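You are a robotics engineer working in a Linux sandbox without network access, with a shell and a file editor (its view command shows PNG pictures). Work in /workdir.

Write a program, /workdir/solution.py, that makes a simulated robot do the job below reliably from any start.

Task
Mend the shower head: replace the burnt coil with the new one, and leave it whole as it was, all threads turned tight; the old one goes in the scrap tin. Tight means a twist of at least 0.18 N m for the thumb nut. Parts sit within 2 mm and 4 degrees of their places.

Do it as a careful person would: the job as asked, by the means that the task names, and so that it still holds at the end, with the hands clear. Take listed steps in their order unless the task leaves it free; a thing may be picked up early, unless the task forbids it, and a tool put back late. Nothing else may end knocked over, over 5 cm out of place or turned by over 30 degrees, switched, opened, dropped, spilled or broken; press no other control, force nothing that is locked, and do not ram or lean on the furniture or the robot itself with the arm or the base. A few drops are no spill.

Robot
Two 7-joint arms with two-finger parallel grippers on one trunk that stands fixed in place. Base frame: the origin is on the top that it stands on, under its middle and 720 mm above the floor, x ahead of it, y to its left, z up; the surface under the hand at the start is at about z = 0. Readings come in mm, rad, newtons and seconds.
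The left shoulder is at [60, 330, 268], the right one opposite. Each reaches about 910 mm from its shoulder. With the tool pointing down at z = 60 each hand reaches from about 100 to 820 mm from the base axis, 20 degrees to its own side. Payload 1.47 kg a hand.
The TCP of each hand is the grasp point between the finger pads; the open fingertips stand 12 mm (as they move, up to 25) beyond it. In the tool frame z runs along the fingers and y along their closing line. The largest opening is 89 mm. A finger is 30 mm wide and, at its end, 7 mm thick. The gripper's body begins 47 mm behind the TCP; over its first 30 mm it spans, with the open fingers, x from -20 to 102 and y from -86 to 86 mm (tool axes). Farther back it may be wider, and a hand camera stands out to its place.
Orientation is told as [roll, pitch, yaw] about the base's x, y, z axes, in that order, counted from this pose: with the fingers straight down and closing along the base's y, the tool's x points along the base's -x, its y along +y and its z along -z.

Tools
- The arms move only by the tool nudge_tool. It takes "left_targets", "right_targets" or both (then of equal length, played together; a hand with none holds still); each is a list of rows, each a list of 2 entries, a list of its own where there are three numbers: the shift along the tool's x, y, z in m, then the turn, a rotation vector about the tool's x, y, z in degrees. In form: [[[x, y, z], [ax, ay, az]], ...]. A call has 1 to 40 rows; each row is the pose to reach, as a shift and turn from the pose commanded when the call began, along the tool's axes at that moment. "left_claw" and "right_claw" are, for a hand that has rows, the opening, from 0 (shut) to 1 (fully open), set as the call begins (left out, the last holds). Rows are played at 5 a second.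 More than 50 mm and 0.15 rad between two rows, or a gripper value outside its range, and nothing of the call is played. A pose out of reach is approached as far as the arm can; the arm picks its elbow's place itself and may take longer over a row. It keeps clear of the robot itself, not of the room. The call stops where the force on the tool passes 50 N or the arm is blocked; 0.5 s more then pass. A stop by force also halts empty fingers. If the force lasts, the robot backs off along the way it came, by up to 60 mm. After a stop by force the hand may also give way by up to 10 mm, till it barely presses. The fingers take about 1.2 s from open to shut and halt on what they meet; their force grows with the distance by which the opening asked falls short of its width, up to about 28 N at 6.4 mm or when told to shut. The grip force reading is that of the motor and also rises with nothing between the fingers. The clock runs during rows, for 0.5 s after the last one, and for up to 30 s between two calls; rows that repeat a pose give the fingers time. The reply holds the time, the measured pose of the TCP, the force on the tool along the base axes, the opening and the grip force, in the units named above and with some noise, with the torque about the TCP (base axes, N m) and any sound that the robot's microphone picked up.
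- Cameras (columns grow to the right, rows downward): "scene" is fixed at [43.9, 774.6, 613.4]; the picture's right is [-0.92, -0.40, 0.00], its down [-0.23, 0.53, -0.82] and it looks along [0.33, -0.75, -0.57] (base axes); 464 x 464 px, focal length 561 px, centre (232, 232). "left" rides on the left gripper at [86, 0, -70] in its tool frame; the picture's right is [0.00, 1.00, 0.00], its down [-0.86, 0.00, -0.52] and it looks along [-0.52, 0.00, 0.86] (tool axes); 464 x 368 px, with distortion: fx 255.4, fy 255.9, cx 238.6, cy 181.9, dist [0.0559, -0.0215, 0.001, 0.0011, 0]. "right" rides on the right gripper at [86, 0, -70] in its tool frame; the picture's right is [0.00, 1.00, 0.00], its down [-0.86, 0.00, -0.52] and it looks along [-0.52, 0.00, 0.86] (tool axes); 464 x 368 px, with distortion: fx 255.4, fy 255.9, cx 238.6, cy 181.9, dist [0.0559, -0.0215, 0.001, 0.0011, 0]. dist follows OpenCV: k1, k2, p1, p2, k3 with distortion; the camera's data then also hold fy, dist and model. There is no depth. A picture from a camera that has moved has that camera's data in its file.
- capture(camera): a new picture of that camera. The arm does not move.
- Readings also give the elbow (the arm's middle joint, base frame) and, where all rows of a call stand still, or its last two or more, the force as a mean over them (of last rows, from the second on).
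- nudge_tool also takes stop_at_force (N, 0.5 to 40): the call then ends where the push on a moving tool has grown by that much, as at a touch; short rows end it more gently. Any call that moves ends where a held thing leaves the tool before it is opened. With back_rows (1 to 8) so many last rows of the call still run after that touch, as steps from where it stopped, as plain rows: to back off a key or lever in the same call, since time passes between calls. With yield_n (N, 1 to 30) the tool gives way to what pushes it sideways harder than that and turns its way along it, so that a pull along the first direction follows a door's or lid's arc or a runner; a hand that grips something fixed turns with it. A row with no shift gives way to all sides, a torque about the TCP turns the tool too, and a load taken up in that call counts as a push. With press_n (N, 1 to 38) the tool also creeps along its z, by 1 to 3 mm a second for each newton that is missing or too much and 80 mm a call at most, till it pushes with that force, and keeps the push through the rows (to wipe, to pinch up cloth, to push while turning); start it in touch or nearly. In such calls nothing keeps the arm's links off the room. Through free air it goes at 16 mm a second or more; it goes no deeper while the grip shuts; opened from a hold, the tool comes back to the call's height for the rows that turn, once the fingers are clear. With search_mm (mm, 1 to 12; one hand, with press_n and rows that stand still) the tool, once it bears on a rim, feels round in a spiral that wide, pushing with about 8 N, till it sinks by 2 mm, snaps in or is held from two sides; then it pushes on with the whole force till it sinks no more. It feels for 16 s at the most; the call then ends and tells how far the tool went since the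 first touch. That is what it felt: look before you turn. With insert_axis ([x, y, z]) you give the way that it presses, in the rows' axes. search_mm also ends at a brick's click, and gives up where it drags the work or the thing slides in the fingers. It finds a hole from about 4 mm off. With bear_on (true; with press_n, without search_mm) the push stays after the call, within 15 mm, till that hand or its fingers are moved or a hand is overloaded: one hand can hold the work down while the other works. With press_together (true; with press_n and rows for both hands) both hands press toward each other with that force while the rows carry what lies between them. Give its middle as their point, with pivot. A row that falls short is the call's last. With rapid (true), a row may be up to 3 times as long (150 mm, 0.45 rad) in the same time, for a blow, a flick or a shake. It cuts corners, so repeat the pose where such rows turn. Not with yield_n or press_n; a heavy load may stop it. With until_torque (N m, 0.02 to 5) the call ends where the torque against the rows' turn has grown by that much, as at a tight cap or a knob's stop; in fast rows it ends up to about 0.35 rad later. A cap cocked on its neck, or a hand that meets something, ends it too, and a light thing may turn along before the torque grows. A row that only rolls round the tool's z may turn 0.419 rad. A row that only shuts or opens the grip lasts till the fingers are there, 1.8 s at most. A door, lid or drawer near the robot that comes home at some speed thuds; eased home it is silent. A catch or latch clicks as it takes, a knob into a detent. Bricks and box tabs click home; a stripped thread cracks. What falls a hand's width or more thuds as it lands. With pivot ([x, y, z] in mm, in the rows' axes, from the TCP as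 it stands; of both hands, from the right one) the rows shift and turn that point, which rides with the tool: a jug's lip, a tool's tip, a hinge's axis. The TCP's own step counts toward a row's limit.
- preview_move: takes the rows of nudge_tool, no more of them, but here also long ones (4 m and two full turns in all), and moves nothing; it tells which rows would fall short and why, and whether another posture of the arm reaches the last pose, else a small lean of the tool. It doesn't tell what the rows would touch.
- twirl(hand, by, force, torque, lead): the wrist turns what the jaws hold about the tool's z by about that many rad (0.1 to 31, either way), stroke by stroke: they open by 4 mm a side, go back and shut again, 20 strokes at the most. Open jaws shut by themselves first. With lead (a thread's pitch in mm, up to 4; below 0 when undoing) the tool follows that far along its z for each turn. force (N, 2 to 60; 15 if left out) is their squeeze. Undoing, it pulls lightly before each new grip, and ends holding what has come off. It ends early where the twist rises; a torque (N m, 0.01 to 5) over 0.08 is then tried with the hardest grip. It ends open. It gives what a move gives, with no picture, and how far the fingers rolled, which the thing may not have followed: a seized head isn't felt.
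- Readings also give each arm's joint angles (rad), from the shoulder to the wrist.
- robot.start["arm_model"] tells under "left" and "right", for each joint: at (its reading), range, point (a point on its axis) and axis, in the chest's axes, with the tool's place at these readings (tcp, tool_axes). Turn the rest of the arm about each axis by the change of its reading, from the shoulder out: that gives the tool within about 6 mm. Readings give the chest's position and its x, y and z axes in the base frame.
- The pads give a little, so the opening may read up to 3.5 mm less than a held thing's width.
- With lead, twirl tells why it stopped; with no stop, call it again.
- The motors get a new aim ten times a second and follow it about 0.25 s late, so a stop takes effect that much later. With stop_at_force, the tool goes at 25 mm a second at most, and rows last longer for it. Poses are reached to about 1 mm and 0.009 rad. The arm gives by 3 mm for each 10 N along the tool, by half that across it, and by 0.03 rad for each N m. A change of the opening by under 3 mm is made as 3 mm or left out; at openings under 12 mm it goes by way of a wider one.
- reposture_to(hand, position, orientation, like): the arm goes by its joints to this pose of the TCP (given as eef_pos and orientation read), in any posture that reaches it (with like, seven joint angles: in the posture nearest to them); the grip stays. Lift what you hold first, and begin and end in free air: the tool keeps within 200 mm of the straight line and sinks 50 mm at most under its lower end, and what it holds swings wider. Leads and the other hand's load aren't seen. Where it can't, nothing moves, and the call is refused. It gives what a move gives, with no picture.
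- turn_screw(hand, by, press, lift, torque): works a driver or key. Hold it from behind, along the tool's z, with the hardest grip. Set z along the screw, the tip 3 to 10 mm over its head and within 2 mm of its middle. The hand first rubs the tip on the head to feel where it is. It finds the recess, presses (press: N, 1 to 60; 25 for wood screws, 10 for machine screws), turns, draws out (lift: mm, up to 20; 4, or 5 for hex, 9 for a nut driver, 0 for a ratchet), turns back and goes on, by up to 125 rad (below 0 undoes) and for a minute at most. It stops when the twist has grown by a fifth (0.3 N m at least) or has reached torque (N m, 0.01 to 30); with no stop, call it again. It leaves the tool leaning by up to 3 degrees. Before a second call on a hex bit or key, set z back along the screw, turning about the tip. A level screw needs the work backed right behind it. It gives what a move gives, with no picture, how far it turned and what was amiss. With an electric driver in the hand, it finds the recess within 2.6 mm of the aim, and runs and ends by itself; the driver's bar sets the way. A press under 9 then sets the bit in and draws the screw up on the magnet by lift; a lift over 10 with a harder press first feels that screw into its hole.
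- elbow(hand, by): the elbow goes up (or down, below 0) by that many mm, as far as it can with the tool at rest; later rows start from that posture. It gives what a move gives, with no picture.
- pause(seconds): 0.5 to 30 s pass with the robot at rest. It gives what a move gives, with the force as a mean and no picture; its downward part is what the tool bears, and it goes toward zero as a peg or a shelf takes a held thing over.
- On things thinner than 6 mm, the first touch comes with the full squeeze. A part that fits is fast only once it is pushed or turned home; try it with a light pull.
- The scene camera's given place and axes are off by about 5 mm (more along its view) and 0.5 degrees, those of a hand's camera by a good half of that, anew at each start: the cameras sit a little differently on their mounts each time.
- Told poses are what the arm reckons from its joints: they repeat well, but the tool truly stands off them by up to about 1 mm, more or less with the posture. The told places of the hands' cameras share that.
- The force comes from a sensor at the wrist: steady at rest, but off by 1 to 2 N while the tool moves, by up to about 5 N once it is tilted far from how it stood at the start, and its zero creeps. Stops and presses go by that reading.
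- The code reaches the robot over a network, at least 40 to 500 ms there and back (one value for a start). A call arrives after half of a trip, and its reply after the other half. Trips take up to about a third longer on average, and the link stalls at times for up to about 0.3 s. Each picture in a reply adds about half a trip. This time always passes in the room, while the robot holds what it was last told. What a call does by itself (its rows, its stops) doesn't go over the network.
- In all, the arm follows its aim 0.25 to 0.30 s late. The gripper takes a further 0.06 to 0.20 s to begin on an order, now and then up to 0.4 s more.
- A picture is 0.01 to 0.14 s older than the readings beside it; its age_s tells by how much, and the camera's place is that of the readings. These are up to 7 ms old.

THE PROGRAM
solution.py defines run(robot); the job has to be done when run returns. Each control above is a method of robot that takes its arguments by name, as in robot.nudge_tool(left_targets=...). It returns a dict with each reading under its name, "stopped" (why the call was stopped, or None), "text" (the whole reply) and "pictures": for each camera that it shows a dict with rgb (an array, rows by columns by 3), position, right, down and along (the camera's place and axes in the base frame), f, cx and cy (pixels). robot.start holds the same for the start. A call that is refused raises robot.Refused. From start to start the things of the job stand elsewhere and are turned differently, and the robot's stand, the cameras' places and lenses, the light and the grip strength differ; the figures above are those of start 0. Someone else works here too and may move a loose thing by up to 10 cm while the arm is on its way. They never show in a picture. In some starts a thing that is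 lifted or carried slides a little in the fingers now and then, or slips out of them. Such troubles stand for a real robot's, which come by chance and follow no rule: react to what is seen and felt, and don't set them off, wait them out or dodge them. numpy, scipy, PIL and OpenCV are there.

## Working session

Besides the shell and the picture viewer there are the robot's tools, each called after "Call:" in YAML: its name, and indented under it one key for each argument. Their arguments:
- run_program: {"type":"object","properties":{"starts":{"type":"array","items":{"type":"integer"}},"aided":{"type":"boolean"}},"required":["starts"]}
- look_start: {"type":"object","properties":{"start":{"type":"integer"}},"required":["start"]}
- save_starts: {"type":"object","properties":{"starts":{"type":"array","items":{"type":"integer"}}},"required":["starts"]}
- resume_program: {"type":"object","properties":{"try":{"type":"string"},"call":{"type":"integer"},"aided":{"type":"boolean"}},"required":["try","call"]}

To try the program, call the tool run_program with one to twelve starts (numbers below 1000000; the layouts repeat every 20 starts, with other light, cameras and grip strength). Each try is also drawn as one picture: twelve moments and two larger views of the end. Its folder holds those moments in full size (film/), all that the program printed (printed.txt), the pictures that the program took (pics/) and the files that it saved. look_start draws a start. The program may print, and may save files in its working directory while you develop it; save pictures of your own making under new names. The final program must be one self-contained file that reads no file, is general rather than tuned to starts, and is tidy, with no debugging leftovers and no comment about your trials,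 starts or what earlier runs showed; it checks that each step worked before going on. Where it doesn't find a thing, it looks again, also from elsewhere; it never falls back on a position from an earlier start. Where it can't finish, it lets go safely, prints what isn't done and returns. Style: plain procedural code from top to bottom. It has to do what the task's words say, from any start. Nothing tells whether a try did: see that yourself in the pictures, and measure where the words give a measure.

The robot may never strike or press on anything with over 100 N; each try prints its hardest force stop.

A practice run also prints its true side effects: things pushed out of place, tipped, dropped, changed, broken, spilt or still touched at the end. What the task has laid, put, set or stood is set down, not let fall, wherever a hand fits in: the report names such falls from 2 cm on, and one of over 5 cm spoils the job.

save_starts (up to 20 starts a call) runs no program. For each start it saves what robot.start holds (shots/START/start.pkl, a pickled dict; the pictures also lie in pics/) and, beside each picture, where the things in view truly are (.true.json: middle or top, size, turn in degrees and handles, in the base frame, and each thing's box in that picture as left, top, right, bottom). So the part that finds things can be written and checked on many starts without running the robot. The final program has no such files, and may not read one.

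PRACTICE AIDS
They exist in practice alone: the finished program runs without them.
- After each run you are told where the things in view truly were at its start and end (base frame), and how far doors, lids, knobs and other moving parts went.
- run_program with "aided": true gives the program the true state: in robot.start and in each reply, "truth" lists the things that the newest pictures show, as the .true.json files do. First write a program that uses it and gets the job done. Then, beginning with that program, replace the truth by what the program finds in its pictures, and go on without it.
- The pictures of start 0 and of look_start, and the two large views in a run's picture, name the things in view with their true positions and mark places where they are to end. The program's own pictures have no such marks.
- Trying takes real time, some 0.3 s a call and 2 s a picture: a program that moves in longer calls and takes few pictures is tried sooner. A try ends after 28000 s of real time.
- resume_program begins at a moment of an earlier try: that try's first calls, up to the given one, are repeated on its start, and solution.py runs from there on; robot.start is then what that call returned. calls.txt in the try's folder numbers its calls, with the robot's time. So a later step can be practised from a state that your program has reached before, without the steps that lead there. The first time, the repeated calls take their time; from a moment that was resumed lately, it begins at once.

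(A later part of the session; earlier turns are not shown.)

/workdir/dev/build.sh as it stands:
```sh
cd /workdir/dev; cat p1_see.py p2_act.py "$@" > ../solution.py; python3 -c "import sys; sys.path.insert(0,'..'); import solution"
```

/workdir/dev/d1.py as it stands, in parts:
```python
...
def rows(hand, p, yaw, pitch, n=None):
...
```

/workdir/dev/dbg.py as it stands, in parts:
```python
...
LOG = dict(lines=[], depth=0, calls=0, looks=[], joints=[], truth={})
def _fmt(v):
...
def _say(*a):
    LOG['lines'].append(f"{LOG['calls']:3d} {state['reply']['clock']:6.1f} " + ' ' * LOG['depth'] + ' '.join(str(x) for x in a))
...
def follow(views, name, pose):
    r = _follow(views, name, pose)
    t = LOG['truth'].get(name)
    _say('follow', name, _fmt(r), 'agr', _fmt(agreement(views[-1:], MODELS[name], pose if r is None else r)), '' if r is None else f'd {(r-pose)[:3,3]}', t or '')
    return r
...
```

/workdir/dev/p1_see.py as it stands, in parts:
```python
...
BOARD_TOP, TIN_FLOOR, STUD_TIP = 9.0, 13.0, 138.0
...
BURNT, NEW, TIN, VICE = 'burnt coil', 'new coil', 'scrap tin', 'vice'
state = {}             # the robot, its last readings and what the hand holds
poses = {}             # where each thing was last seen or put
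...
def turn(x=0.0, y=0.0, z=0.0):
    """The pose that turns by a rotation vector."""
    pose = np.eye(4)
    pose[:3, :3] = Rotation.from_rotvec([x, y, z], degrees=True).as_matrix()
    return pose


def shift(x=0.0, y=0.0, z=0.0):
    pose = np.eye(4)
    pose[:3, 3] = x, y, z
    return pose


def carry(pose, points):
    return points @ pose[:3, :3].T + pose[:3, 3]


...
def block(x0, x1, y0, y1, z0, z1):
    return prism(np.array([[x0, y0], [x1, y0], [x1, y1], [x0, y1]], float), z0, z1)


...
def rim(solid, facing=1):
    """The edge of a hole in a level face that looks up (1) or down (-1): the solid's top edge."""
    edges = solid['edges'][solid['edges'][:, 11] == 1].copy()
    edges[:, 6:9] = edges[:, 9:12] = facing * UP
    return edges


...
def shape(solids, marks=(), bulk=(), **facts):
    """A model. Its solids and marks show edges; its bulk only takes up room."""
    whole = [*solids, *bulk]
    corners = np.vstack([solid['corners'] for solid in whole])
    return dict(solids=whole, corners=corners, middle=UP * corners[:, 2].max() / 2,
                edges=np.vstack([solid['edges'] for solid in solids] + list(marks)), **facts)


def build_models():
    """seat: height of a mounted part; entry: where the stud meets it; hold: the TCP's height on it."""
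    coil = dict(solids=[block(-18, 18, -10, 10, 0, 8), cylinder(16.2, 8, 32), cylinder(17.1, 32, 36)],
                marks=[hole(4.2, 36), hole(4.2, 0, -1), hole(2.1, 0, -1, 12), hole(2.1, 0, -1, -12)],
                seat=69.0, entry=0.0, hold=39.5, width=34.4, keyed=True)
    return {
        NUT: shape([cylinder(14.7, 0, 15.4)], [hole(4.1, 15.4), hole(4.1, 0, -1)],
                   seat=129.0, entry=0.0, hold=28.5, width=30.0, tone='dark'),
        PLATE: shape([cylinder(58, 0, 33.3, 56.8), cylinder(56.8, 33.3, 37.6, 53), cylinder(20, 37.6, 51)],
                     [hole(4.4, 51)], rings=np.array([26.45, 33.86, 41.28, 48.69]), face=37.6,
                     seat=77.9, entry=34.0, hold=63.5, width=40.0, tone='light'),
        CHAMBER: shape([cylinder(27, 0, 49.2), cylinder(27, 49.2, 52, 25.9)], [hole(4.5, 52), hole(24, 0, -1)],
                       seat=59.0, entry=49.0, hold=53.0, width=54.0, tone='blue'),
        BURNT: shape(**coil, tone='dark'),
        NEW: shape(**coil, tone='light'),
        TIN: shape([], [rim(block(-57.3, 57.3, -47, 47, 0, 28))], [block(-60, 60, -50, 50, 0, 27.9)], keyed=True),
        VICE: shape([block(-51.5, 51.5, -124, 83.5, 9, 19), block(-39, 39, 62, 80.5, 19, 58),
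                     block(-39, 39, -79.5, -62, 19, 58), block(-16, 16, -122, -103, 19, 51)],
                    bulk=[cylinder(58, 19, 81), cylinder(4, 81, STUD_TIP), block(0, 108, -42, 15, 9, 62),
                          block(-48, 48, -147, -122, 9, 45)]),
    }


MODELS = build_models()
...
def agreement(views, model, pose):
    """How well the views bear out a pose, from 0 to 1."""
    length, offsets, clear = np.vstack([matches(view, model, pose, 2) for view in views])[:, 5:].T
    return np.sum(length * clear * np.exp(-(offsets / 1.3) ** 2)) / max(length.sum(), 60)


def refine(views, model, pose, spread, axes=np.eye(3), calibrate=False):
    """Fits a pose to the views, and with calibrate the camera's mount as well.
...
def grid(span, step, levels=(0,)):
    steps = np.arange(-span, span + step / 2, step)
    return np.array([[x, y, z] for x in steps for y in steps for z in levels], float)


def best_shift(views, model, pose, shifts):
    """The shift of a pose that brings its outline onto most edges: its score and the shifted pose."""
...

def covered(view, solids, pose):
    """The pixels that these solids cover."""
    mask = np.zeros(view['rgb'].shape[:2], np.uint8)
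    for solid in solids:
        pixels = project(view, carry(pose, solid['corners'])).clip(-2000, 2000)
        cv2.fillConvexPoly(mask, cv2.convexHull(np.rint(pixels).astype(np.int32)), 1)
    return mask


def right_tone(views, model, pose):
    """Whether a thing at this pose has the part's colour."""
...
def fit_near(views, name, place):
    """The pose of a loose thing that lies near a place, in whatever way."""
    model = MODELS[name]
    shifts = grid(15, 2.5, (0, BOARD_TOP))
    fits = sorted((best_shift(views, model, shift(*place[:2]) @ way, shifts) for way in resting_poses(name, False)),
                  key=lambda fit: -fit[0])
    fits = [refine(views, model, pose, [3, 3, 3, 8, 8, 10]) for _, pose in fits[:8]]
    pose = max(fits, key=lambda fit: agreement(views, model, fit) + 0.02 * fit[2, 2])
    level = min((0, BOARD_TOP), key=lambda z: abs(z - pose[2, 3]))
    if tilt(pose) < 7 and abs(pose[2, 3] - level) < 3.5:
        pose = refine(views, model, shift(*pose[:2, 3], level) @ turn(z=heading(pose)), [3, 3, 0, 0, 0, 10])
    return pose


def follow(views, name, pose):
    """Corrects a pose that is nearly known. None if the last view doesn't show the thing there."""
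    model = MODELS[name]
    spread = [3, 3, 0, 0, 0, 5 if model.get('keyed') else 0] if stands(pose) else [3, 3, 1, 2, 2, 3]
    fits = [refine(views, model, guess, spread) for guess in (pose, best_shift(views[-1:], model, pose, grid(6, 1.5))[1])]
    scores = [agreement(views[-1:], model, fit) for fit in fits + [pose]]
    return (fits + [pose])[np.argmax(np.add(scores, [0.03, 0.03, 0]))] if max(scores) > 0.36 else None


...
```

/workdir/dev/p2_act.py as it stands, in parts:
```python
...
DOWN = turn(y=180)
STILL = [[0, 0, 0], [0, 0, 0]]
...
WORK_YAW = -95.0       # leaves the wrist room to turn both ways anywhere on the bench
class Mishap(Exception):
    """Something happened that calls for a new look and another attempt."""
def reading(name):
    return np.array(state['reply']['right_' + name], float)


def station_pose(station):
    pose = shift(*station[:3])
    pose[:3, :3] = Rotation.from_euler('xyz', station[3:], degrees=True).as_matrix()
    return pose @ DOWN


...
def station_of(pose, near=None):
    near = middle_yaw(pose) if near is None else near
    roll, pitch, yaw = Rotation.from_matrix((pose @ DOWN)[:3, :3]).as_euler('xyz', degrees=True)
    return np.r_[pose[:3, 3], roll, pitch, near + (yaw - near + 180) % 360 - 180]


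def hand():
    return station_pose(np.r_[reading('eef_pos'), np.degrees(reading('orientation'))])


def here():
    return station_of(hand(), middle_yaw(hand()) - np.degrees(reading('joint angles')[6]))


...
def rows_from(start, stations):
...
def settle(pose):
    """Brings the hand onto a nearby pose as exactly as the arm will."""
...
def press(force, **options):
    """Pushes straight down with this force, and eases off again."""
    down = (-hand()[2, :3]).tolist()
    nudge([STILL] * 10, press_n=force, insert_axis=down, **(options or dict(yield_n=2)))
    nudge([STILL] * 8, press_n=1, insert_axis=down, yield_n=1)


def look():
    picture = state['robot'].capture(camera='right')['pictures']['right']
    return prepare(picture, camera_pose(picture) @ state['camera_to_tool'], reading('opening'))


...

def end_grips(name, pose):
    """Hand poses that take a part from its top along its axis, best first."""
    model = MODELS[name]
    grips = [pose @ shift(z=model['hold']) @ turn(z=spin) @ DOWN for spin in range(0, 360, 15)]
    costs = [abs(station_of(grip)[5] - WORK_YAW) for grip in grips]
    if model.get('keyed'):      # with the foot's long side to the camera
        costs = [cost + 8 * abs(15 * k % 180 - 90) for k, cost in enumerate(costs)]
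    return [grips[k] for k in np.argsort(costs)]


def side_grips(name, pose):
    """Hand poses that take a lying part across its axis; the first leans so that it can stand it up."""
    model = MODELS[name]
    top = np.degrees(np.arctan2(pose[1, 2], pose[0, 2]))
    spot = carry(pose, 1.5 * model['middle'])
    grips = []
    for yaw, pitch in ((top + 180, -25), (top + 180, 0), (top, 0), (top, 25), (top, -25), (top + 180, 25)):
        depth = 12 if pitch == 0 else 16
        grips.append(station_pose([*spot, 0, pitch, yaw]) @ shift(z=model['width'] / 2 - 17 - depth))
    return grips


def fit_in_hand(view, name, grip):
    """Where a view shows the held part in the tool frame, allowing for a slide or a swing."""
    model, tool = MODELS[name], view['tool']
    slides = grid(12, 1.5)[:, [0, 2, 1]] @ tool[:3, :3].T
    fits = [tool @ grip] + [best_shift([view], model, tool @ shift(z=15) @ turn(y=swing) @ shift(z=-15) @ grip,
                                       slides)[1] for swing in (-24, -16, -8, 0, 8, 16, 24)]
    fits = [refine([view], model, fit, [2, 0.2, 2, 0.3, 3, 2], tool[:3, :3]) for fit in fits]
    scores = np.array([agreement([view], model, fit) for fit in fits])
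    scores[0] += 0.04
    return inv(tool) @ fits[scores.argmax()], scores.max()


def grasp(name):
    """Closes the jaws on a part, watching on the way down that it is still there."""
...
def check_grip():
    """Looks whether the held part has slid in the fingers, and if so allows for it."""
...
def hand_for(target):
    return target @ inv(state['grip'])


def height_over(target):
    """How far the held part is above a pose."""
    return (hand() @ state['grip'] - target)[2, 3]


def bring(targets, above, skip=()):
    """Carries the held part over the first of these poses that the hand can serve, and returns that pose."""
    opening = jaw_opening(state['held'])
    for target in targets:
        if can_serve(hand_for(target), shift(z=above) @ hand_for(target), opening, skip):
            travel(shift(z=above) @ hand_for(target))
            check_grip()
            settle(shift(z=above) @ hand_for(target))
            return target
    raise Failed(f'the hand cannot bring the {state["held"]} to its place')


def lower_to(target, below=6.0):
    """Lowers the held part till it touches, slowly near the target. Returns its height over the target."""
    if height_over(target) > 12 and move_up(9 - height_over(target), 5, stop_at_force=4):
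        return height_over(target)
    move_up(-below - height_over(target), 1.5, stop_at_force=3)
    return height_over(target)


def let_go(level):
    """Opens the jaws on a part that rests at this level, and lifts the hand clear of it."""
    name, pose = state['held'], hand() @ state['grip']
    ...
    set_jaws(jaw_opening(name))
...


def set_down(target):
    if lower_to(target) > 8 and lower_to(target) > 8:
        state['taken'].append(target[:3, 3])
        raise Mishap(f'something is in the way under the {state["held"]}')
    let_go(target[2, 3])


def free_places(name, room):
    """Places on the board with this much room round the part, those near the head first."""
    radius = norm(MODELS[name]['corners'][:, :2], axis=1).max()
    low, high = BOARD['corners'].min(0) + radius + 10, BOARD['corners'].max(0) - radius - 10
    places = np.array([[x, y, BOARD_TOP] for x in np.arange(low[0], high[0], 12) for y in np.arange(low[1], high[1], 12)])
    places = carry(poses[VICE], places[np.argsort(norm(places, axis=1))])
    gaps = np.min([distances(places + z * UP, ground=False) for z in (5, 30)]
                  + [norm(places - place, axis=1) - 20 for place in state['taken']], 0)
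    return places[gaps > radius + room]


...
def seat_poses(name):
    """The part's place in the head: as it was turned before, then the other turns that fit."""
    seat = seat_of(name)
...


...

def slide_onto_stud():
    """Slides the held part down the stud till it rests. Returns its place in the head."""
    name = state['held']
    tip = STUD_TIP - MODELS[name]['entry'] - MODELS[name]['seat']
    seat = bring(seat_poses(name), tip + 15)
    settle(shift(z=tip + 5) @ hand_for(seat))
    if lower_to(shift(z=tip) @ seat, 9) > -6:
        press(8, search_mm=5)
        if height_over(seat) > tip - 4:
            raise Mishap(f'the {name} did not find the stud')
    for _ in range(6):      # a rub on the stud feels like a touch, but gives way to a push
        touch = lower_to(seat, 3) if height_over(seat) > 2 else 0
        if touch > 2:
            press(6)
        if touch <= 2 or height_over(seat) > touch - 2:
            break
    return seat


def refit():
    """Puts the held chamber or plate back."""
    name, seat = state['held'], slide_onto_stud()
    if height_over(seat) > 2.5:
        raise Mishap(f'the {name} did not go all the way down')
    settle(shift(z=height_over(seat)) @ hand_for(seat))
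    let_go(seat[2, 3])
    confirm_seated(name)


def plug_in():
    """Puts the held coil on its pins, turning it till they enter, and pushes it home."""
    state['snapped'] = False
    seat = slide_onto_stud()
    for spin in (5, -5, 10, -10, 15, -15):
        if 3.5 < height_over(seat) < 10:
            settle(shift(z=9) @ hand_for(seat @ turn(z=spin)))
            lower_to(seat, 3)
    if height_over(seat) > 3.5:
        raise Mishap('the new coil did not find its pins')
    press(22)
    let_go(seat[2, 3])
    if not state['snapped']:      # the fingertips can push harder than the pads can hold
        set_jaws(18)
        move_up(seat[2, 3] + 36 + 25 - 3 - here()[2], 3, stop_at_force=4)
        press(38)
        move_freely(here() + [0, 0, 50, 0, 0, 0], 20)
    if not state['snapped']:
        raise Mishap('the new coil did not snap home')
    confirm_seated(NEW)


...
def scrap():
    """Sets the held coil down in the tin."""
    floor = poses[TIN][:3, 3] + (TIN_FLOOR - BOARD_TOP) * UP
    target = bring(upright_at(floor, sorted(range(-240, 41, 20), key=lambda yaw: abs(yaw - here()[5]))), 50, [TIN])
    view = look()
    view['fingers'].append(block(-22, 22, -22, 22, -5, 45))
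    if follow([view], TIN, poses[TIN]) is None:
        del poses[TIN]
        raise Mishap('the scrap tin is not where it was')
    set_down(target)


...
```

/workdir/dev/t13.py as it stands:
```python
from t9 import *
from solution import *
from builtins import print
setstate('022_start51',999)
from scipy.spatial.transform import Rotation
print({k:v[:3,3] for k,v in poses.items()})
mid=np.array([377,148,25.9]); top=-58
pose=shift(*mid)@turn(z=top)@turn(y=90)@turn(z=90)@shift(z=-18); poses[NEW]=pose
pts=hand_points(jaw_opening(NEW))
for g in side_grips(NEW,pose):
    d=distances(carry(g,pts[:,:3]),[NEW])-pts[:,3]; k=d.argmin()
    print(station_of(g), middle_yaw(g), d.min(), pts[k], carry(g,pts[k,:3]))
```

View /workdir/start0/pics/000_scene.png

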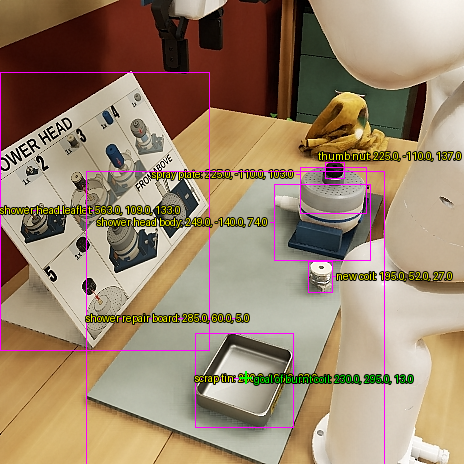

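```bash
cd /workdir/dev; cp p1_see.py p1_see_v22.py; cp p2_act.py p2_act_v22.py; python3 - <<'EOF'
s = open('p1_see.py').read()
def rep(old, new):
    global s
    assert s.count(old) == 1, (s.count(old), old)
    s = s.replace(old, new)

rep("seat=69.0, entry=0.0, hold=39.5, width=34.4, keyed=True)", "seat=69.0, entry=0.0, hold=39.5, width=33.6, keyed=True)")
rep("""        TIN: shape([], [rim(block(-57.3, 57.3, -47, 47, 0, 28))], [block(-60, 60, -50, 50, 0, 27.9)], keyed=True),
""", """        TIN: shape([], [rim(block(-57.3, 57.3, -47, 47, 0, 28))], keyed=True,
                   bulk=[block(x - 3, x + 3, -50, 50, 0, 27.9) for x in (-57, 57)]
                   + [block(-60, 60, y - 3, y + 3, 0, 27.9) for y in (-47, 47)]),
""")
rep('''def covered(view''', '''def best_spin(views, model, pose):
    """The pose turned about the part's own axis, if it is keyed and the views bear out another turn better."""
    spins = range(-88, 89, 4) if model.get('keyed') else [0]
    return pose @ turn(z=max(spins, key=lambda spin: agreement(views, model, pose @ turn(z=spin)) - 0.015 * (spin != 0)))


def covered(view''')
rep("""    level = min((0, BOARD_TOP), key=lambda z: abs(z - pose[2, 3]))
""", """    level = min((0, BOARD_TOP, TIN_FLOOR), key=lambda z: abs(z - pose[2, 3]))
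""")
rep("""    fits = [refine(views, model, guess, spread) for guess in (pose, best_shift(views[-1:], model, pose, grid(6, 1.5))[1])]
""", """    fits = [refine(views, model, guess, spread) for guess in (pose, best_shift(views[-1:], model, pose, grid(6, 1.5))[1])]
    fits = [refine(views, model, best_spin(views, model, fit), spread) if model.get('keyed') else fit for fit in fits]
""")
open('p1_see.py','w').write(s)

s = open('p2_act.py').read()
old = s[s.index('def end_grips('):s.index('def fit_in_hand(')]
rep(old, '''def end_grips(name, pose):
    """Hand poses that take a part from its top along its axis, best first.

    A coil has ten flats and is taken by two of them, with the long side of its foot to the camera.
    """
    model = MODELS[name]
    spins = range(0, 360, 36 if model.get('keyed') else 15)
    grips = [pose @ shift(z=model['hold']) @ turn(z=spin) @ DOWN for spin in spins]
    costs = [abs(station_of(grip)[5] - WORK_YAW) + (8 * abs(spin % 180 - 90) if model.get('keyed') else 0)
             for spin, grip in zip(spins, grips)]
    return [grips[k] for k in np.argsort(costs)]


def side_grips(name, pose):
    """Hand poses that take a lying part across its axis; the first leans so that it can stand it up."""
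    model = MODELS[name]
    top = np.degrees(np.arctan2(pose[1, 2], pose[0, 2]))
    spot = carry(pose, 1.5 * model['middle'])
    ways = [(0, -25, top + 180), (0, 0, top + 180), (0, 0, top), (0, 25, top), (0, -25, top), (0, 25, top + 180)]
    ways += [(roll, 0, yaw) for roll in (-18, 18) for yaw in (top + 180, top)]
    return [station_pose([*spot, roll, pitch, yaw])
            @ shift(z=model['width'] / 2 - (37 if roll else 33 if pitch else 29)) for roll, pitch, yaw in ways]


''')
rep("""    scores[0] += 0.04
    return inv(tool) @ fits[scores.argmax()], scores.max()
""", """    scores[0] += 0.04
    fit = best_spin([view], model, fits[scores.argmax()])
    fit = refine([view], model, fit, [2, 0.2, 2, 0.3, 3, 2], tool[:3, :3]) if model.get('keyed') else fit
    return inv(tool) @ fit, scores.max()
""")
old = s[s.index('def slide_onto_stud('):s.index('def refit(')]
rep(old, '''def sink(seat):
    """Lowers the held part along the stud till it rests. A rub feels like a touch, but gives way to a push."""
    for _ in range(6):
        touch = lower_to(seat, 3) if height_over(seat) > 2 else 0
        if touch > 2:
            press(6)
        if touch <= 2 or height_over(seat) > touch - 1.5:
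            return


def slide_onto_stud():
    """Slides the held part down the stud till it rests. Returns its place in the head."""
    name = state['held']
    tip = STUD_TIP - MODELS[name]['entry'] - MODELS[name]['seat']
    seat = bring(seat_poses(name), tip + 15)
    settle(shift(z=tip + 5) @ hand_for(seat))
    if lower_to(shift(z=tip) @ seat, 9) > -6:
        press(8, search_mm=5)
        if height_over(seat) > tip - 4:
            raise Mishap(f'the {name} did not find the stud')
    sink(seat)
    return seat


''')
rep("""    for spin in (5, -5, 10, -10, 15, -15):
        if 3.5 < height_over(seat) < 10:
            settle(shift(z=9) @ hand_for(seat @ turn(z=spin)))
            lower_to(seat, 3)
""", """    for spin in (0, 5, -5, 10, -10):
        if 3.5 < height_over(seat) < 10:
            check_grip()
            settle(shift(z=9) @ hand_for(seat @ turn(z=spin)))
            sink(seat)
""")
rep("key=lambda yaw: abs(yaw - here()[5]))), 50, [TIN])", "key=lambda yaw: abs(yaw - here()[5]))), 50)")
rep("def bring(targets, above, skip=()):", "def bring(targets, above):")
rep("shift(z=above) @ hand_for(target), opening, skip):", "shift(z=above) @ hand_for(target), opening):")
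open('p2_act.py','w').write(s)
EOF
cat > slip.py <<'EOF'


# ================= practice only: let go of the carried part at a random row
_nudge = nudge
RNG = {}
def nudge(rows, **options):
    if 'g' not in RNG: RNG['g'] = np.random.default_rng(int(abs(state['robot'].start['right_eef_pos'][0] * 10) + abs(state['robot'].start['left_eef_pos'][2] * 1000))); RNG['n'] = 0
    moving = state['held'] and 'press_n' not in options and 'right_claw' not in options and len(rows) > 1
    if moving and RNG['n'] < MAXDROPS and (hand() @ state['grip'])[2, 3] > 20:
        for k in range(1, len(rows)):
            step = norm(np.subtract(rows[k][0], rows[k - 1][0])) * 1000
            if RNG['g'].random() < step / PER_MM:
                name = state['held']; RNG['n'] += 1
                start = hand()
                if _nudge(rows[:k], **options): return state['reply']['stopped']
                rest = [station_of(start @ shift(*np.multiply(r[0], 1000)) @ turn(*r[1]), here()[5]) for r in rows[k:k + 2]]
                _say('INJECT', name, _fmt(hand() @ state['grip']))
                state['reply'] = state['robot'].nudge_tool(right_targets=rows_from(hand(), rest), right_claw=(reading('opening') + 6) / 89, stop_at_force=10) if 'stop_at_force' in options else state['robot'].nudge_tool(right_targets=rows_from(hand(), rest), right_claw=(reading('opening') + 6) / 89)
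                state['reply'] = state['robot'].nudge_tool(right_targets=[STILL] * 5)
                state['held'] = None
                raise Mishap(f'the {name} slipped out of the fingers (injected)')
    return _nudge(rows, **options)
MAXDROPS, PER_MM = 4, 900
_fit_near = fit_near
def fit_near(views, name, place):
    r = _fit_near(views, name, place); _say('   truth', name, LOG['truth'].get(name), 'mid', carry(r, MODELS[name]['middle']), 'agr', _fmt(agreement(views, MODELS[name], r)), right_tone(views, MODELS[name], r)); return r
EOF
bash build.sh dbg.py; python3 t13.py; python3 t11.py | tail -20
```

```text
{'vice': array([ 225.17, -160.35,    0.  ]), 'scrap tin': array([230.44, 244.99,   9.  ]), 'thumb nut': array([343.48, -73.45,   9.  ]), 'spray plate': array([265.5 ,  18.78,   9.  ]), 'heating chamber': array([ 355.38, -288.14,    9.  ]), 'burnt coil': array([231.56, 245.3 ,  13.  ])}
[ 385.4   134.56   40.58    0.    -25.   -238.  ] -125.00892632514106 -66.6354166919468 [102. -86. -47.   9.] [517.84  84.89  40.07]
[ 381.77  140.37   38.1     0.     -0.   -238.  ] -124.37526941849268 -40.03095066529818 [102. -86. -47.   9.] [508.75  99.44  85.1 ]
[381.77 140.37  38.1    0.     0.   -58.  ] -124.37526941849268 -0.40140861474003486 [-20.  86. -47.   9.] [465.3  168.98  85.1 ]
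[385.4  134.56  40.58   0.    25.   -58.  ] -125.00892632514106 -16.623517690904464 [-20.  86. -47.   9.] [478.46 147.92  74.73]
[378.14 146.17  40.58  -0.   -25.   -58.  ] -123.74768405285693 -5.828418021749698 [102.  -51.6 -47.    9. ] [274.87 214.07  40.07]
[ 378.14  146.17   40.58    0.     25.   -238.  ] -123.74768405285693 -5.752281425129098 [102. -86. -47.   9.] [489.54 130.2  126.29]
[ 376.48  137.06   45.11  -18.     -0.   -238.  ] -124.12122716339056 -7.9438889033764895 [102. -86. -47.   9.] [487.57  86.2  116.39]
[387.06 143.68  45.11 -18.    -0.   -58.  ] -124.6242636919559 -22.130002593793904 [-20.  86. -47.   9.] [479.34 177.75  63.24]
[ 387.06  143.68   45.11   18.     -0.   -238.  ] -124.6242636919559 -61.75954464435202 [102. -86. -47.   9.] [522.79 108.21  63.24]
[376.48 137.06  45.11  18.    -0.   -58.  ] -124.12122716339056 1.5446661538150703 [-15.  -33.3  25.    0.5] [364.12 111.65  11.04]
13 ['50 [118.  88.] -90', '30 [ 77. 311.] -90', '50 [ 130. -128.] -90'] [-162, -108, -90, -90, -90]
13 ['50 [118.  88.] -90', '30 [ 89. 191.] -90', '50 [ 130. -128.] -90'] [-162, -108, -90, -90, -90]
14 ['50 [118.  88.] -90', '50 [ 65. 203.] -90', '50 [ 130. -128.] -90'] [-162, -108, -90, -90, -90]
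14 ['50 [118.  88.] -90', '30 [ 89. 191.] -90', '50 [ 130. -128.] -90'] [-162, -108, -90, -90, -90]
14 ['50 [118.  88.] -90', '50 [  5. 203.] -90', '50 [ 130. -128.] -90'] [-162, -36, -90, -90, -90]
15 ['50 [118.  88.] -90', '30 [101. 191.] -90', '50 [ 130. -128.] -90'] [-162, -108, -90, -90, -90]
15 ['50 [118.  88.] -90', '30 [  5. 215.] -90', '50 [ 130. -128.] -90'] [-162, -108, -90, -90, -90]
15 ['50 [118.  88.] -90', '30 [113. 191.] -90', '50 [ 130. -128.] -90'] [-162, -108, -90, -90, -90]
16 ['50 [118.  88.] -90', '30 [ 53. 179.] -90', '50 [ 130. -128.] -90'] [-162, -108, -90, -90, -90]
16 ['50 [118.  88.] -90', '30 [  5. 179.] -90', '50 [ 130. -128.] -90'] [-162, -108, -90, -90, -90]
16 ['50 [118.  88.] -90', '30 [  5. 179.] -90', '50 [ 130. -128.] -90'] [-162, -180, -90, -90, -90]
17 ['50 [118.  88.] -90', '30 [ 89. 191.] -90', '50 [ 130. -128.] -90'] [-162, -108, -90, -90, -90]
17 ['50 [118.  88.] -90', '12 [113. 179.] -90', '50 [ 130. -128.] -90'] [-162, -108, -90, -90, -90]
17 ['50 [118.  88.] -90', '50 [ -7. 203.] -90', '50 [ 130. -128.] -90'] [-162, -72, -90, -90, -90]
18 ['50 [118.  88.] -90', '30 [ 65. 179.] -90', '50 [ 130. -128.] -90'] [-162, -108, -90, -90, -90]
18 ['50 [118.  88.] -90', '30 [  5. 179.] -90', '50 [ 130. -128.] -90'] [-162, -180, -90, -90, -90]
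18 ['50 [118.  88.] -90', '30 [113. 191.] -90', '50 [ 130. -128.] -90'] [-162, -108, -90, -90, -90]
19 ['50 [118.  88.] -90', '50 [ 89. 215.] -90', '50 [ 130. -128.] -90'] [-162, -108, -90, -90, -90]
19 ['50 [118.  88.] -90', '30 [  5. 179.] -90', '50 [ 130. -128.] -90'] [-162, -108, -90, -90, -90]
19 ['50 [118.  88.] -90', '12 [125. 311.] -90', '50 [ 130. -128.] -90'] [-162, -108, -90, -90, -90]
```

```bash
cd /workdir/dev; python3 - <<'EOF'
s = open('p2_act.py').read()
def rep(old, new):
    global s
    assert s.count(old) == 1, (s.count(old), old)
    s = s.replace(old, new)
rep("""                  + [norm(places - place, axis=1) - 20 for place in state['taken']], 0)
""", """                  + [norm(places - pose[:3, 3], axis=1) - 20 for pose in [*poses.values(), *state['taken']]], 0)
""")
rep('''def set_down(target):
    if lower_to(target) > 8 and lower_to(target) > 8:
        state['taken'].append(target[:3, 3])
        raise Mishap(f'something is in the way under the {state["held"]}')
    let_go(target[2, 3])
''', '''def set_down(target):
    """Lowers the held part onto its place, lets go, and looks that it stays there."""
    name = state['held']
    if lower_to(target) > 8 and lower_to(target) > 8:
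        state['taken'].append(target)
        raise Mishap(f'something is in the way under the {name}')
    let_go(target[2, 3])
    pose = follow([look()], name, poses.pop(name))
    if pose is None:
        raise Mishap(f'the {name} is not seen where it was set down')
    poses[name] = pose
''')
open('p2_act.py','w').write(s)
EOF
bash build.sh dbg.py slip.py
```

```text
(no output)
```

Call:
run_program:
  starts: [60,61,63,65,66,67,68,69,72,73,76,78]
  aided: true

```text
start 60: the program ran to its end; ended at 451 s after 211 calls; force stops 0; side effects: shower burnt coil was dropped, not set down; picture: runs/024_start60/film.png
truly, at the start (base frame, mm): spray plate middle [225.0, -110.0, 103.0], turned -90.0 degrees; new coil middle [195.0, 52.0, 27.0], turned -32.0 degrees; thumb nut middle [225.0, -110.0, 137.0], turned -90.0 degrees; scrap tin top [230.0, 295.0, 13.0], turned -90.0 degrees; shower head leaflet middle [563.0, 109.0, 133.0], turned -89.0 degrees; shower head body middle [249.0, -140.0, 74.0], turned -90.0 degrees; shower repair board middle [285.0, 60.0, 5.0], turned -90.0 degrees; scrap tin middle [230.0, 295.0, 23.0], turned -90.0 degrees
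truly, at the end (base frame, mm): heating chamber middle [356.0, -236.0, 35.0], turned -95.0 degrees; spray plate middle [314.0, 118.0, 35.0], turned -90.0 degrees; new coil middle [195.0, 52.0, 27.0], turned -32.0 degrees; thumb nut middle [343.0, -20.0, 17.0], turned 36.0 degrees; burnt coil middle [206.0, 292.0, 31.0], turned -140.0 degrees; scrap tin top [229.0, 296.0, 13.0], turned -90.0 degrees; scrap tin middle [229.0, 296.0, 23.0], turned -90.0 degrees; shower repair board middle [285.0, 60.0, 5.0], turned -90.0 degrees; shower head leaflet middle [563.0, 109.0, 133.0], turned -89.0 degrees
trying again: the burnt coil slipped out of the fingers (injected)
trying again: stopped in row 9 (right hand): the force on the tool changed by as much as was asked; the commanded pose now lies on the row's line, as far along as the tool got
trying again: stopped in row 9 (right hand): the force on the tool changed by as much as was asked; the commanded pose now lies on the row's line, as far along as the tool got
trying again: stopped in row 8 (right hand): the force on the tool changed by as much as was asked; the commanded pose now lies on the row's line, as far along as the tool got
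trying again: stopped in row 8 (right hand): the force on the tool changed by as much as was asked; the commanded pose now lies on the row's line, as far along as the tool got
trying again: stopped in row 9 (right hand): the force on the tool changed by as much as was asked; the commanded pose now lies on the row's line, as far along as the tool got
trying again: stopped in row 8 (right hand): the force on the tool changed by as much as was asked; the commanded pose now lies on the row's line, as far along as the tool got
Stopped: the burnt coil could not be put in its place. Not done: put the burnt coil in the tin; plug the new coil in; put the heating chamber back; put the spray plate back; screw the thumb nut tight.
END clock 450.7 calls 211

start 61: the program ran to its end; ended at 669 s after 339 calls; force stops 0; side effects: none; picture: runs/024_start61/film.png
truly, at the start (base frame, mm): spray plate middle [225.0, -160.0, 103.0], turned -90.0 degrees; new coil middle [196.0, 55.0, 27.0], turned -76.0 degrees; thumb nut middle [225.0, -160.0, 137.0], turned -90.0 degrees; scrap tin top [230.0, 245.0, 13.0], turned -90.0 degrees; shower head leaflet middle [564.0, 99.0, 133.0], turned -90.0 degrees; shower head body middle [249.0, -190.0, 74.0], turned -90.0 degrees; shower repair board middle [285.0, 10.0, 5.0], turned -90.0 degrees; scrap tin middle [230.0, 245.0, 23.0], turned -90.0 degrees
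truly, at the end (base frame, mm): heating chamber middle [225.0, -159.0, 85.0], turned -90.0 degrees; spray plate middle [260.0, -49.0, 58.0], turned -87.0 degrees; thumb nut middle [342.0, -69.0, 17.0], turned 38.0 degrees; burnt coil middle [231.0, 248.0, 31.0], turned -88.0 degrees; scrap tin top [230.0, 245.0, 13.0], turned -90.0 degrees; shower repair board middle [285.0, 10.0, 5.0], turned -90.0 degrees; shower head body middle [249.0, -190.0, 74.0], turned -90.0 degrees; shower head leaflet middle [564.0, 99.0, 133.0], turned -90.0 degrees; scrap tin middle [230.0, 245.0, 23.0], turned -90.0 degrees
trying again: the spray plate slipped out of the fingers (injected)
trying again: stopped in row 8 (right hand): the force on the tool changed by as much as was asked; the commanded pose now lies on the row's line, as far along as the tool got
trying again: stopped in row 9 (right hand): the force on the tool changed by as much as was asked; the commanded pose now lies on the row's line, as far along as the tool got
trying again: stopped in row 9 (right hand): the force on the tool changed by as much as was asked; the commanded pose now lies on the row's line, as far along as the tool got
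trying again: stopped in row 9 (right hand): the force on the tool changed by as much as was asked; the commanded pose now lies on the row's line, as far along as the tool got
trying again: stopped in row 9 (right hand): the force on the tool changed by as much as was asked; the commanded pose now lies on the row's line, as far along as the tool got
trying again: stopped in row 9 (right hand): the force on the tool changed by as much as was asked; the commanded pose now lies on the row's line, as far along as the tool got
Stopped: the spray plate could not be put in its place. Not done: put the spray plate back; screw the thumb nut tight.
END clock 669.0 calls 339

start 63: the program ran to its end; ended at 417 s after 172 calls; force stops 0; side effects: none; picture: runs/024_start63/film.png
truly, at the start (base frame, mm): spray plate middle [225.0, -160.0, 103.0], turned -90.0 degrees; new coil middle [227.0, -18.0, 27.0], turned 77.0 degrees; thumb nut middle [225.0, -160.0, 137.0], turned -90.0 degrees; scrap tin top [230.0, 245.0, 13.0], turned -90.0 degrees; shower head leaflet middle [557.0, 117.0, 133.0], turned -91.0 degrees; shower repair board middle [285.0, 10.0, 5.0], turned -90.0 degrees; shower head body middle [249.0, -190.0, 74.0], turned -90.0 degrees; scrap tin middle [230.0, 245.0, 23.0], turned -90.0 degrees
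truly, at the end (base frame, mm): spray plate middle [225.0, -160.0, 103.0], turned -90.0 degrees; new coil middle [227.0, -18.0, 27.0], turned 77.0 degrees; thumb nut middle [320.0, 0.0, 24.0], turned -136.0 degrees; scrap tin top [230.0, 245.0, 13.0], turned -90.0 degrees; shower repair board middle [285.0, 10.0, 5.0], turned -90.0 degrees; shower head body middle [249.0, -190.0, 74.0], turned -90.0 degrees; shower head leaflet middle [557.0, 117.0, 133.0], turned -91.0 degrees; scrap tin middle [230.0, 245.0, 23.0], turned -90.0 degrees
trying again: the thumb nut slipped out of the fingers (injected)
Stopped: the thumb nut could not be stood up. Not done: take the thumb nut off; take the spray plate off; take the heating chamber off; put the burnt coil in the tin; plug the new coil in; put the heating chamber back; put the spray plate back; screw the thumb nut tight.
END clock 416.5 calls 172

start 65: the program ran to its end; ended at 377 s after 210 calls; force stops 0; side effects: none; picture: runs/024_start65/film.png
truly, at the start (base frame, mm): spray plate middle [225.0, -160.0, 103.0], turned -90.0 degrees; new coil middle [224.0, 24.0, 27.0], turned -54.0 degrees; thumb nut middle [225.0, -160.0, 137.0], turned -90.0 degrees; scrap tin top [230.0, 245.0, 13.0], turned -90.0 degrees; shower repair board middle [285.0, 10.0, 5.0], turned -90.0 degrees; shower head body middle [249.0, -190.0, 74.0], turned -90.0 degrees; shower head leaflet middle [559.0, -63.0, 133.0], turned -92.0 degrees; scrap tin middle [230.0, 245.0, 23.0], turned -90.0 degrees
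truly, at the end (base frame, mm): spray plate middle [226.0, -159.0, 103.0], turned -90.0 degrees; new coil middle [224.0, 24.0, 27.0], turned -54.0 degrees; thumb nut middle [263.0, -145.0, 130.0], turned -51.0 degrees; scrap tin top [230.0, 245.0, 13.0], turned -90.0 degrees; shower head body middle [249.0, -190.0, 74.0], turned -90.0 degrees; shower repair board middle [285.0, 10.0, 5.0], turned -90.0 degrees; shower head leaflet middle [559.0, -63.0, 133.0], turned -92.0 degrees
trying again: the thumb nut slipped out of the fingers (injected)
trying again: the arm fell short
Stopped: the thumb nut was not found. Not done: take the thumb nut off; take the spray plate off; take the heating chamber off; put the burnt coil in the tin; plug the new coil in; put the heating chamber back; put the spray plate back; screw the thumb nut tight.
END clock 376.7 calls 210

start 66: the program ran to its end; ended at 312 s after 100 calls; force stops 0; side effects: none; picture: runs/024_start66/film.png
truly, at the start (base frame, mm): spray plate middle [225.0, -160.0, 103.0], turned -90.0 degrees; new coil middle [169.0, 118.0, 27.0], turned 137.0 degrees; thumb nut middle [225.0, -160.0, 137.0], turned -90.0 degrees; scrap tin top [230.0, 245.0, 13.0], turned -90.0 degrees; shower head leaflet middle [554.0, -17.0, 133.0], turned -87.0 degrees; shower head body middle [249.0, -190.0, 74.0], turned -90.0 degrees; shower repair board middle [285.0, 10.0, 5.0], turned -90.0 degrees
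truly, at the end (base frame, mm): heating chamber middle [225.0, -161.0, 85.0], turned -90.0 degrees; spray plate middle [257.0, 29.0, 35.0], turned 139.0 degrees; new coil middle [169.0, 118.0, 27.0], turned 137.0 degrees; thumb nut middle [342.0, -74.0, 17.0], turned 46.0 degrees; scrap tin top [230.0, 245.0, 13.0], turned -90.0 degrees; shower repair board middle [285.0, 10.0, 5.0], turned -90.0 degrees; shower head body middle [249.0, -190.0, 74.0], turned -90.0 degrees; scrap tin middle [230.0, 245.0, 23.0], turned -90.0 degrees; shower head leaflet middle [554.0, -17.0, 133.0], turned -87.0 degrees
trying again: the spray plate slipped out of the fingers (injected)
Stopped: the spray plate stands on its head. Not done: take the spray plate off; take the heating chamber off; put the burnt coil in the tin; plug the new coil in; put the heating chamber back; put the spray plate back; screw the thumb nut tight.
END clock 312.3 calls 100

start 67: the program ran to its end; ended at 343 s after 138 calls; force stops 0; side effects: none; picture: runs/024_start67/film.png
truly, at the start (base frame, mm): spray plate middle [225.0, -160.0, 103.0], turned -90.0 degrees; new coil middle [165.0, -23.0, 27.0], turned 7.0 degrees; thumb nut middle [225.0, -160.0, 137.0], turned -90.0 degrees; scrap tin top [230.0, 245.0, 13.0], turned -90.0 degrees; shower head leaflet middle [574.0, 10.0, 133.0], turned -91.0 degrees; shower head body middle [249.0, -190.0, 74.0], turned -90.0 degrees; shower repair board middle [285.0, 10.0, 5.0], turned -90.0 degrees; yellow t-shirt middle [285.0, -532.0, 38.0], its own corners (two of the hem, then the upper outer ends) [[287.0, -605.0, 1.0], [277.0, -544.0, 1.0], [371.0, -477.0, 1.0], [205.0, -586.0, 1.0]], the middle of its top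 edge [287.0, -452.0, 12.0], 18% lying open; scrap tin middle [230.0, 245.0, 23.0], turned -90.0 degrees
truly, at the end (base frame, mm): heating chamber middle [347.0, -226.0, 36.0], turned -69.0 degrees; spray plate middle [290.0, 55.0, 35.0], turned -90.0 degrees; new coil middle [165.0, -23.0, 27.0], turned 8.0 degrees; thumb nut middle [343.0, -71.0, 17.0], turned 40.0 degrees; burnt coil middle [225.0, -160.0, 87.0], turned -90.0 degrees; scrap tin top [230.0, 245.0, 13.0], turned -90.0 degrees; shower head body middle [249.0, -190.0, 74.0], turned -90.0 degrees; shower repair board middle [285.0, 10.0, 5.0], turned -90.0 degrees; shower head leaflet middle [574.0, 10.0, 133.0], turned -91.0 degrees; yellow t-shirt middle [285.0, -532.0, 38.0], its own corners (two of the hem, then the upper outer ends) [[287.0, -605.0, 1.0], [277.0, -544.0, 1.0], [371.0, -477.0, 1.0], [205.0, -586.0, 1.0]], the middle of its top edge [287.0, -452.0, 12.0], 18% lying open
trying again: the heating chamber slipped out of the fingers (injected)
Stopped: the hand cannot get at the heating chamber. Not done: take the heating chamber off; put the burnt coil in the tin; plug the new coil in; put the heating chamber back; put the spray plate back; screw the thumb nut tight.
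END clock 342.5 calls 138

start 68: the program ran to its end; ended at 857 s after 362 calls; force stops 0; side effects: none; picture: runs/024_start68/film.png
truly, at the start (base frame, mm): spray plate middle [225.0, -110.0, 103.0], turned -90.0 degrees; new coil middle [228.0, 50.0, 27.0], turned -175.0 degrees; thumb nut middle [225.0, -110.0, 137.0], turned -90.0 degrees; scrap tin top [255.0, 272.0, 13.0], turned -79.0 degrees; shower head body middle [249.0, -140.0, 74.0], turned -90.0 degrees; shower head leaflet middle [551.0, 56.0, 133.0], turned -88.0 degrees; shower repair board middle [285.0, 60.0, 5.0], turned -90.0 degrees; scrap tin middle [255.0, 272.0, 23.0], turned -79.0 degrees; yellow t-shirt middle [285.0, -482.0, 38.0], its own corners (two of the hem, then the upper outer ends) [[287.0, -555.0, 1.0], [277.0, -494.0, 1.0], [371.0, -427.0, 1.0], [205.0, -536.0, 1.0]], the middle of its top edge [287.0, -402.0, 12.0], 18% lying open
truly, at the end (base frame, mm): spray plate middle [224.0, -111.0, 103.0], turned -90.0 degrees; new coil middle [225.0, -110.0, 87.0], turned -90.0 degrees; thumb nut middle [225.0, -110.0, 137.0], turned 35.0 degrees; burnt coil middle [254.0, 272.0, 31.0], turned -88.0 degrees; scrap tin top [255.0, 272.0, 13.0], turned -79.0 degrees; shower head body middle [249.0, -140.0, 74.0], turned -90.0 degrees; shower repair board middle [285.0, 60.0, 5.0], turned -90.0 degrees; shower head leaflet middle [551.0, 56.0, 133.0], turned -88.0 degrees
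trying again: the thumb nut slipped out of the fingers (injected)
trying again: the thumb nut slipped out of the fingers (injected)
The shower head is mended.
END clock 857.2 calls 362

start 69: the program ran to its end; ended at 928 s after 313 calls; force stops 0; side effects: shower burnt coil was dropped, not set down; picture: runs/024_start69/film.png
truly, at the start (base frame, mm): spray plate middle [225.0, -160.0, 103.0], turned -90.0 degrees; new coil middle [207.0, -35.0, 27.0], turned 23.0 degrees; thumb nut middle [225.0, -160.0, 137.0], turned -90.0 degrees; scrap tin top [230.0, 245.0, 13.0], turned -90.0 degrees; shower head body middle [249.0, -190.0, 74.0], turned -90.0 degrees; shower repair board middle [285.0, 10.0, 5.0], turned -90.0 degrees; shower head leaflet middle [552.0, -71.0, 133.0], turned -85.0 degrees; scrap tin middle [230.0, 245.0, 23.0], turned -90.0 degrees
truly, at the end (base frame, mm): spray plate middle [224.0, -160.0, 103.0], turned -90.0 degrees; new coil middle [225.0, -160.0, 87.0], turned 90.0 degrees; thumb nut middle [225.0, -160.0, 137.0], turned -39.0 degrees; burnt coil middle [230.0, 246.0, 31.0], turned 116.0 degrees; scrap tin top [230.0, 245.0, 13.0], turned -90.0 degrees; shower head body middle [249.0, -190.0, 74.0], turned -90.0 degrees; shower repair board middle [285.0, 10.0, 5.0], turned -90.0 degrees; shower head leaflet middle [552.0, -71.0, 133.0], turned -85.0 degrees
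trying again: the burnt coil slipped out of the fingers (injected)
The shower head is mended.
END clock 927.8 calls 313

start 72: the program ran to its end; ended at 600 s after 266 calls; force stops 0; side effects: none; picture: runs/024_start72/film.png
truly, at the start (base frame, mm): spray plate middle [225.0, -110.0, 103.0], turned -90.0 degrees; new coil middle [176.0, 126.0, 27.0], turned 66.0 degrees; thumb nut middle [225.0, -110.0, 137.0], turned -90.0 degrees; scrap tin top [210.0, 273.0, 13.0], turned 136.0 degrees; shower head leaflet middle [551.0, 90.0, 133.0], turned -94.0 degrees; shower head body middle [249.0, -140.0, 74.0], turned -90.0 degrees; scrap tin middle [210.0, 273.0, 23.0], turned 136.0 degrees; shower repair board middle [285.0, 60.0, 5.0], turned -90.0 degrees
truly, at the end (base frame, mm): heating chamber middle [487.0, -274.0, 26.0], turned -141.0 degrees; spray plate middle [303.0, 106.0, 35.0], turned -90.0 degrees; new coil middle [225.0, -110.0, 87.0], turned 93.0 degrees; thumb nut middle [343.0, -20.0, 17.0], turned 40.0 degrees; burnt coil middle [210.0, 274.0, 31.0], turned -87.0 degrees; scrap tin top [210.0, 273.0, 13.0], turned 136.0 degrees; shower head body middle [249.0, -140.0, 74.0], turned -90.0 degrees; shower repair board middle [285.0, 60.0, 5.0], turned -90.0 degrees; shower head leaflet middle [551.0, 90.0, 133.0], turned -94.0 degrees
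trying again: the heating chamber slipped out of the fingers (injected)
Stopped: the heating chamber was not found. Not done: put the heating chamber back; put the spray plate back; screw the thumb nut tight.
END clock 600.1 calls 266

start 73: the program ran to its end; ended at 803 s after 378 calls; force stops 0; side effects: none; picture: runs/024_start73/film.png
truly, at the start (base frame, mm): spray plate middle [225.0, -260.0, 103.0], turned -90.0 degrees; new coil middle [168.0, 0.0, 27.0], turned 135.0 degrees; thumb nut middle [225.0, -260.0, 137.0], turned -90.0 degrees; shower head leaflet middle [546.0, -143.0, 133.0], turned -90.0 degrees; shower repair board middle [285.0, -90.0, 5.0], turned -90.0 degrees; yellow t-shirt middle [285.0, -632.0, 38.0], its own corners (two of the hem, then the upper outer ends) [[287.0, -705.0, 1.0], [277.0, -644.0, 1.0], [371.0, -577.0, 1.0], [205.0, -686.0, 1.0]], the middle of its top edge [287.0, -552.0, 12.0], 18% lying open; shower head body middle [249.0, -290.0, 74.0], turned -90.0 degrees
truly, at the end (base frame, mm): spray plate middle [225.0, -260.0, 103.0], turned -91.0 degrees; thumb nut middle [225.0, -260.0, 137.0], turned 46.0 degrees; burnt coil middle [188.0, 134.0, 31.0], turned -88.0 degrees; scrap tin top [188.0, 134.0, 13.0], turned 63.0 degrees; shower head body middle [249.0, -290.0, 74.0], turned -90.0 degrees; shower repair board middle [285.0, -90.0, 5.0], turned -90.0 degrees; shower head leaflet middle [546.0, -143.0, 133.0], turned -90.0 degrees
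trying again: the spray plate is not where it was
trying again: the spray plate slipped out of the fingers (injected)
trying again: the spray plate slipped out of the fingers (injected)
The shower head is mended.
END clock 802.5 calls 378

start 76: the program ran to its end; ended at 652 s after 322 calls; force stops 0; side effects: shower chamber is still touched; picture: runs/024_start76/film.png
truly, at the start (base frame, mm): spray plate middle [225.0, -160.0, 103.0], turned -90.0 degrees; new coil middle [167.0, 107.0, 27.0], turned 132.0 degrees; thumb nut middle [225.0, -160.0, 137.0], turned -90.0 degrees; scrap tin top [213.0, 223.0, 13.0], turned -9.0 degrees; shower head leaflet middle [548.0, 29.0, 133.0], turned -94.0 degrees; shower head body middle [249.0, -190.0, 74.0], turned -90.0 degrees; shower repair board middle [285.0, 10.0, 5.0], turned -90.0 degrees; scrap tin middle [213.0, 223.0, 23.0], turned -9.0 degrees; yellow t-shirt middle [285.0, -532.0, 38.0], its own corners (two of the hem, then the upper outer ends) [[287.0, -605.0, 1.0], [277.0, -544.0, 1.0], [371.0, -477.0, 1.0], [205.0, -586.0, 1.0]], the middle of its top edge [287.0, -452.0, 12.0], 18% lying open
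truly, at the end (base frame, mm): heating chamber middle [358.0, 106.0, 126.0], turned 127.0 degrees; spray plate middle [231.0, 20.0, 35.0], turned -90.0 degrees; new coil middle [167.0, 107.0, 27.0], turned 132.0 degrees; burnt coil middle [225.0, -161.0, 87.0], turned -90.0 degrees; scrap tin top [213.0, 223.0, 13.0], turned -9.0 degrees; shower repair board middle [285.0, 10.0, 5.0], turned -90.0 degrees; shower head leaflet middle [548.0, 29.0, 133.0], turned -94.0 degrees; scrap tin middle [213.0, 223.0, 23.0], turned -9.0 degrees; shower head body middle [249.0, -191.0, 74.0], turned -90.0 degrees
trying again: the heating chamber slipped out of the fingers (injected)
trying again: the heating chamber slipped out of the fingers (injected)
trying again: the heating chamber slipped out of the fingers (injected)
trying again: something is in the way under the heating chamber
trying again: stopped in row 4 (right hand): the arm was blocked; the commanded pose is now the measured one
Stopped: the hand cannot bring the heating chamber to its place. Not done: take the heating chamber off; put the burnt coil in the tin; plug the new coil in; put the heating chamber back; put the spray plate back; screw the thumb nut tight.
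The hand could not be cleared: the hand cannot bring the heating chamber to its place.
END clock 650.9 calls 322

start 78: the program ran to its end; ended at 593 s after 338 calls; force stops 0; side effects: none; picture: runs/024_start78/film.png
truly, at the start (base frame, mm): spray plate middle [275.0, -160.0, 103.0], turned -90.0 degrees; new coil middle [232.0, 111.0, 27.0], turned -56.0 degrees; thumb nut middle [275.0, -160.0, 137.0], turned -90.0 degrees; scrap tin top [274.0, 233.0, 13.0], turned 152.0 degrees; shower head body middle [299.0, -190.0, 74.0], turned -90.0 degrees; scrap tin middle [274.0, 233.0, 23.0], turned 152.0 degrees; shower repair board middle [335.0, 10.0, 5.0], turned -90.0 degrees; shower head leaflet middle [605.0, 12.0, 133.0], turned -92.0 degrees
truly, at the end (base frame, mm): heating chamber middle [406.0, -288.0, 35.0], turned -90.0 degrees; spray plate middle [292.0, 20.0, 35.0], turned -90.0 degrees; new coil middle [262.0, -127.0, 78.0], turned -56.0 degrees; thumb nut middle [393.0, -71.0, 17.0], turned 44.0 degrees; burnt coil middle [276.0, 233.0, 31.0], turned -87.0 degrees; scrap tin top [274.0, 233.0, 13.0], turned 152.0 degrees; shower head body middle [299.0, -190.0, 74.0], turned -90.0 degrees; shower repair board middle [335.0, 10.0, 5.0], turned -90.0 degrees; shower head leaflet middle [605.0, 12.0, 133.0], turned -92.0 degrees
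trying again: the burnt coil slipped out of the fingers (injected)
trying again: the new coil slipped out of the fingers (injected)
Stopped: the new coil was not found. Not done: plug the new coil in; put the heating chamber back; put the spray plate back; screw the thumb nut tight.
END clock 593.1 calls 338
```

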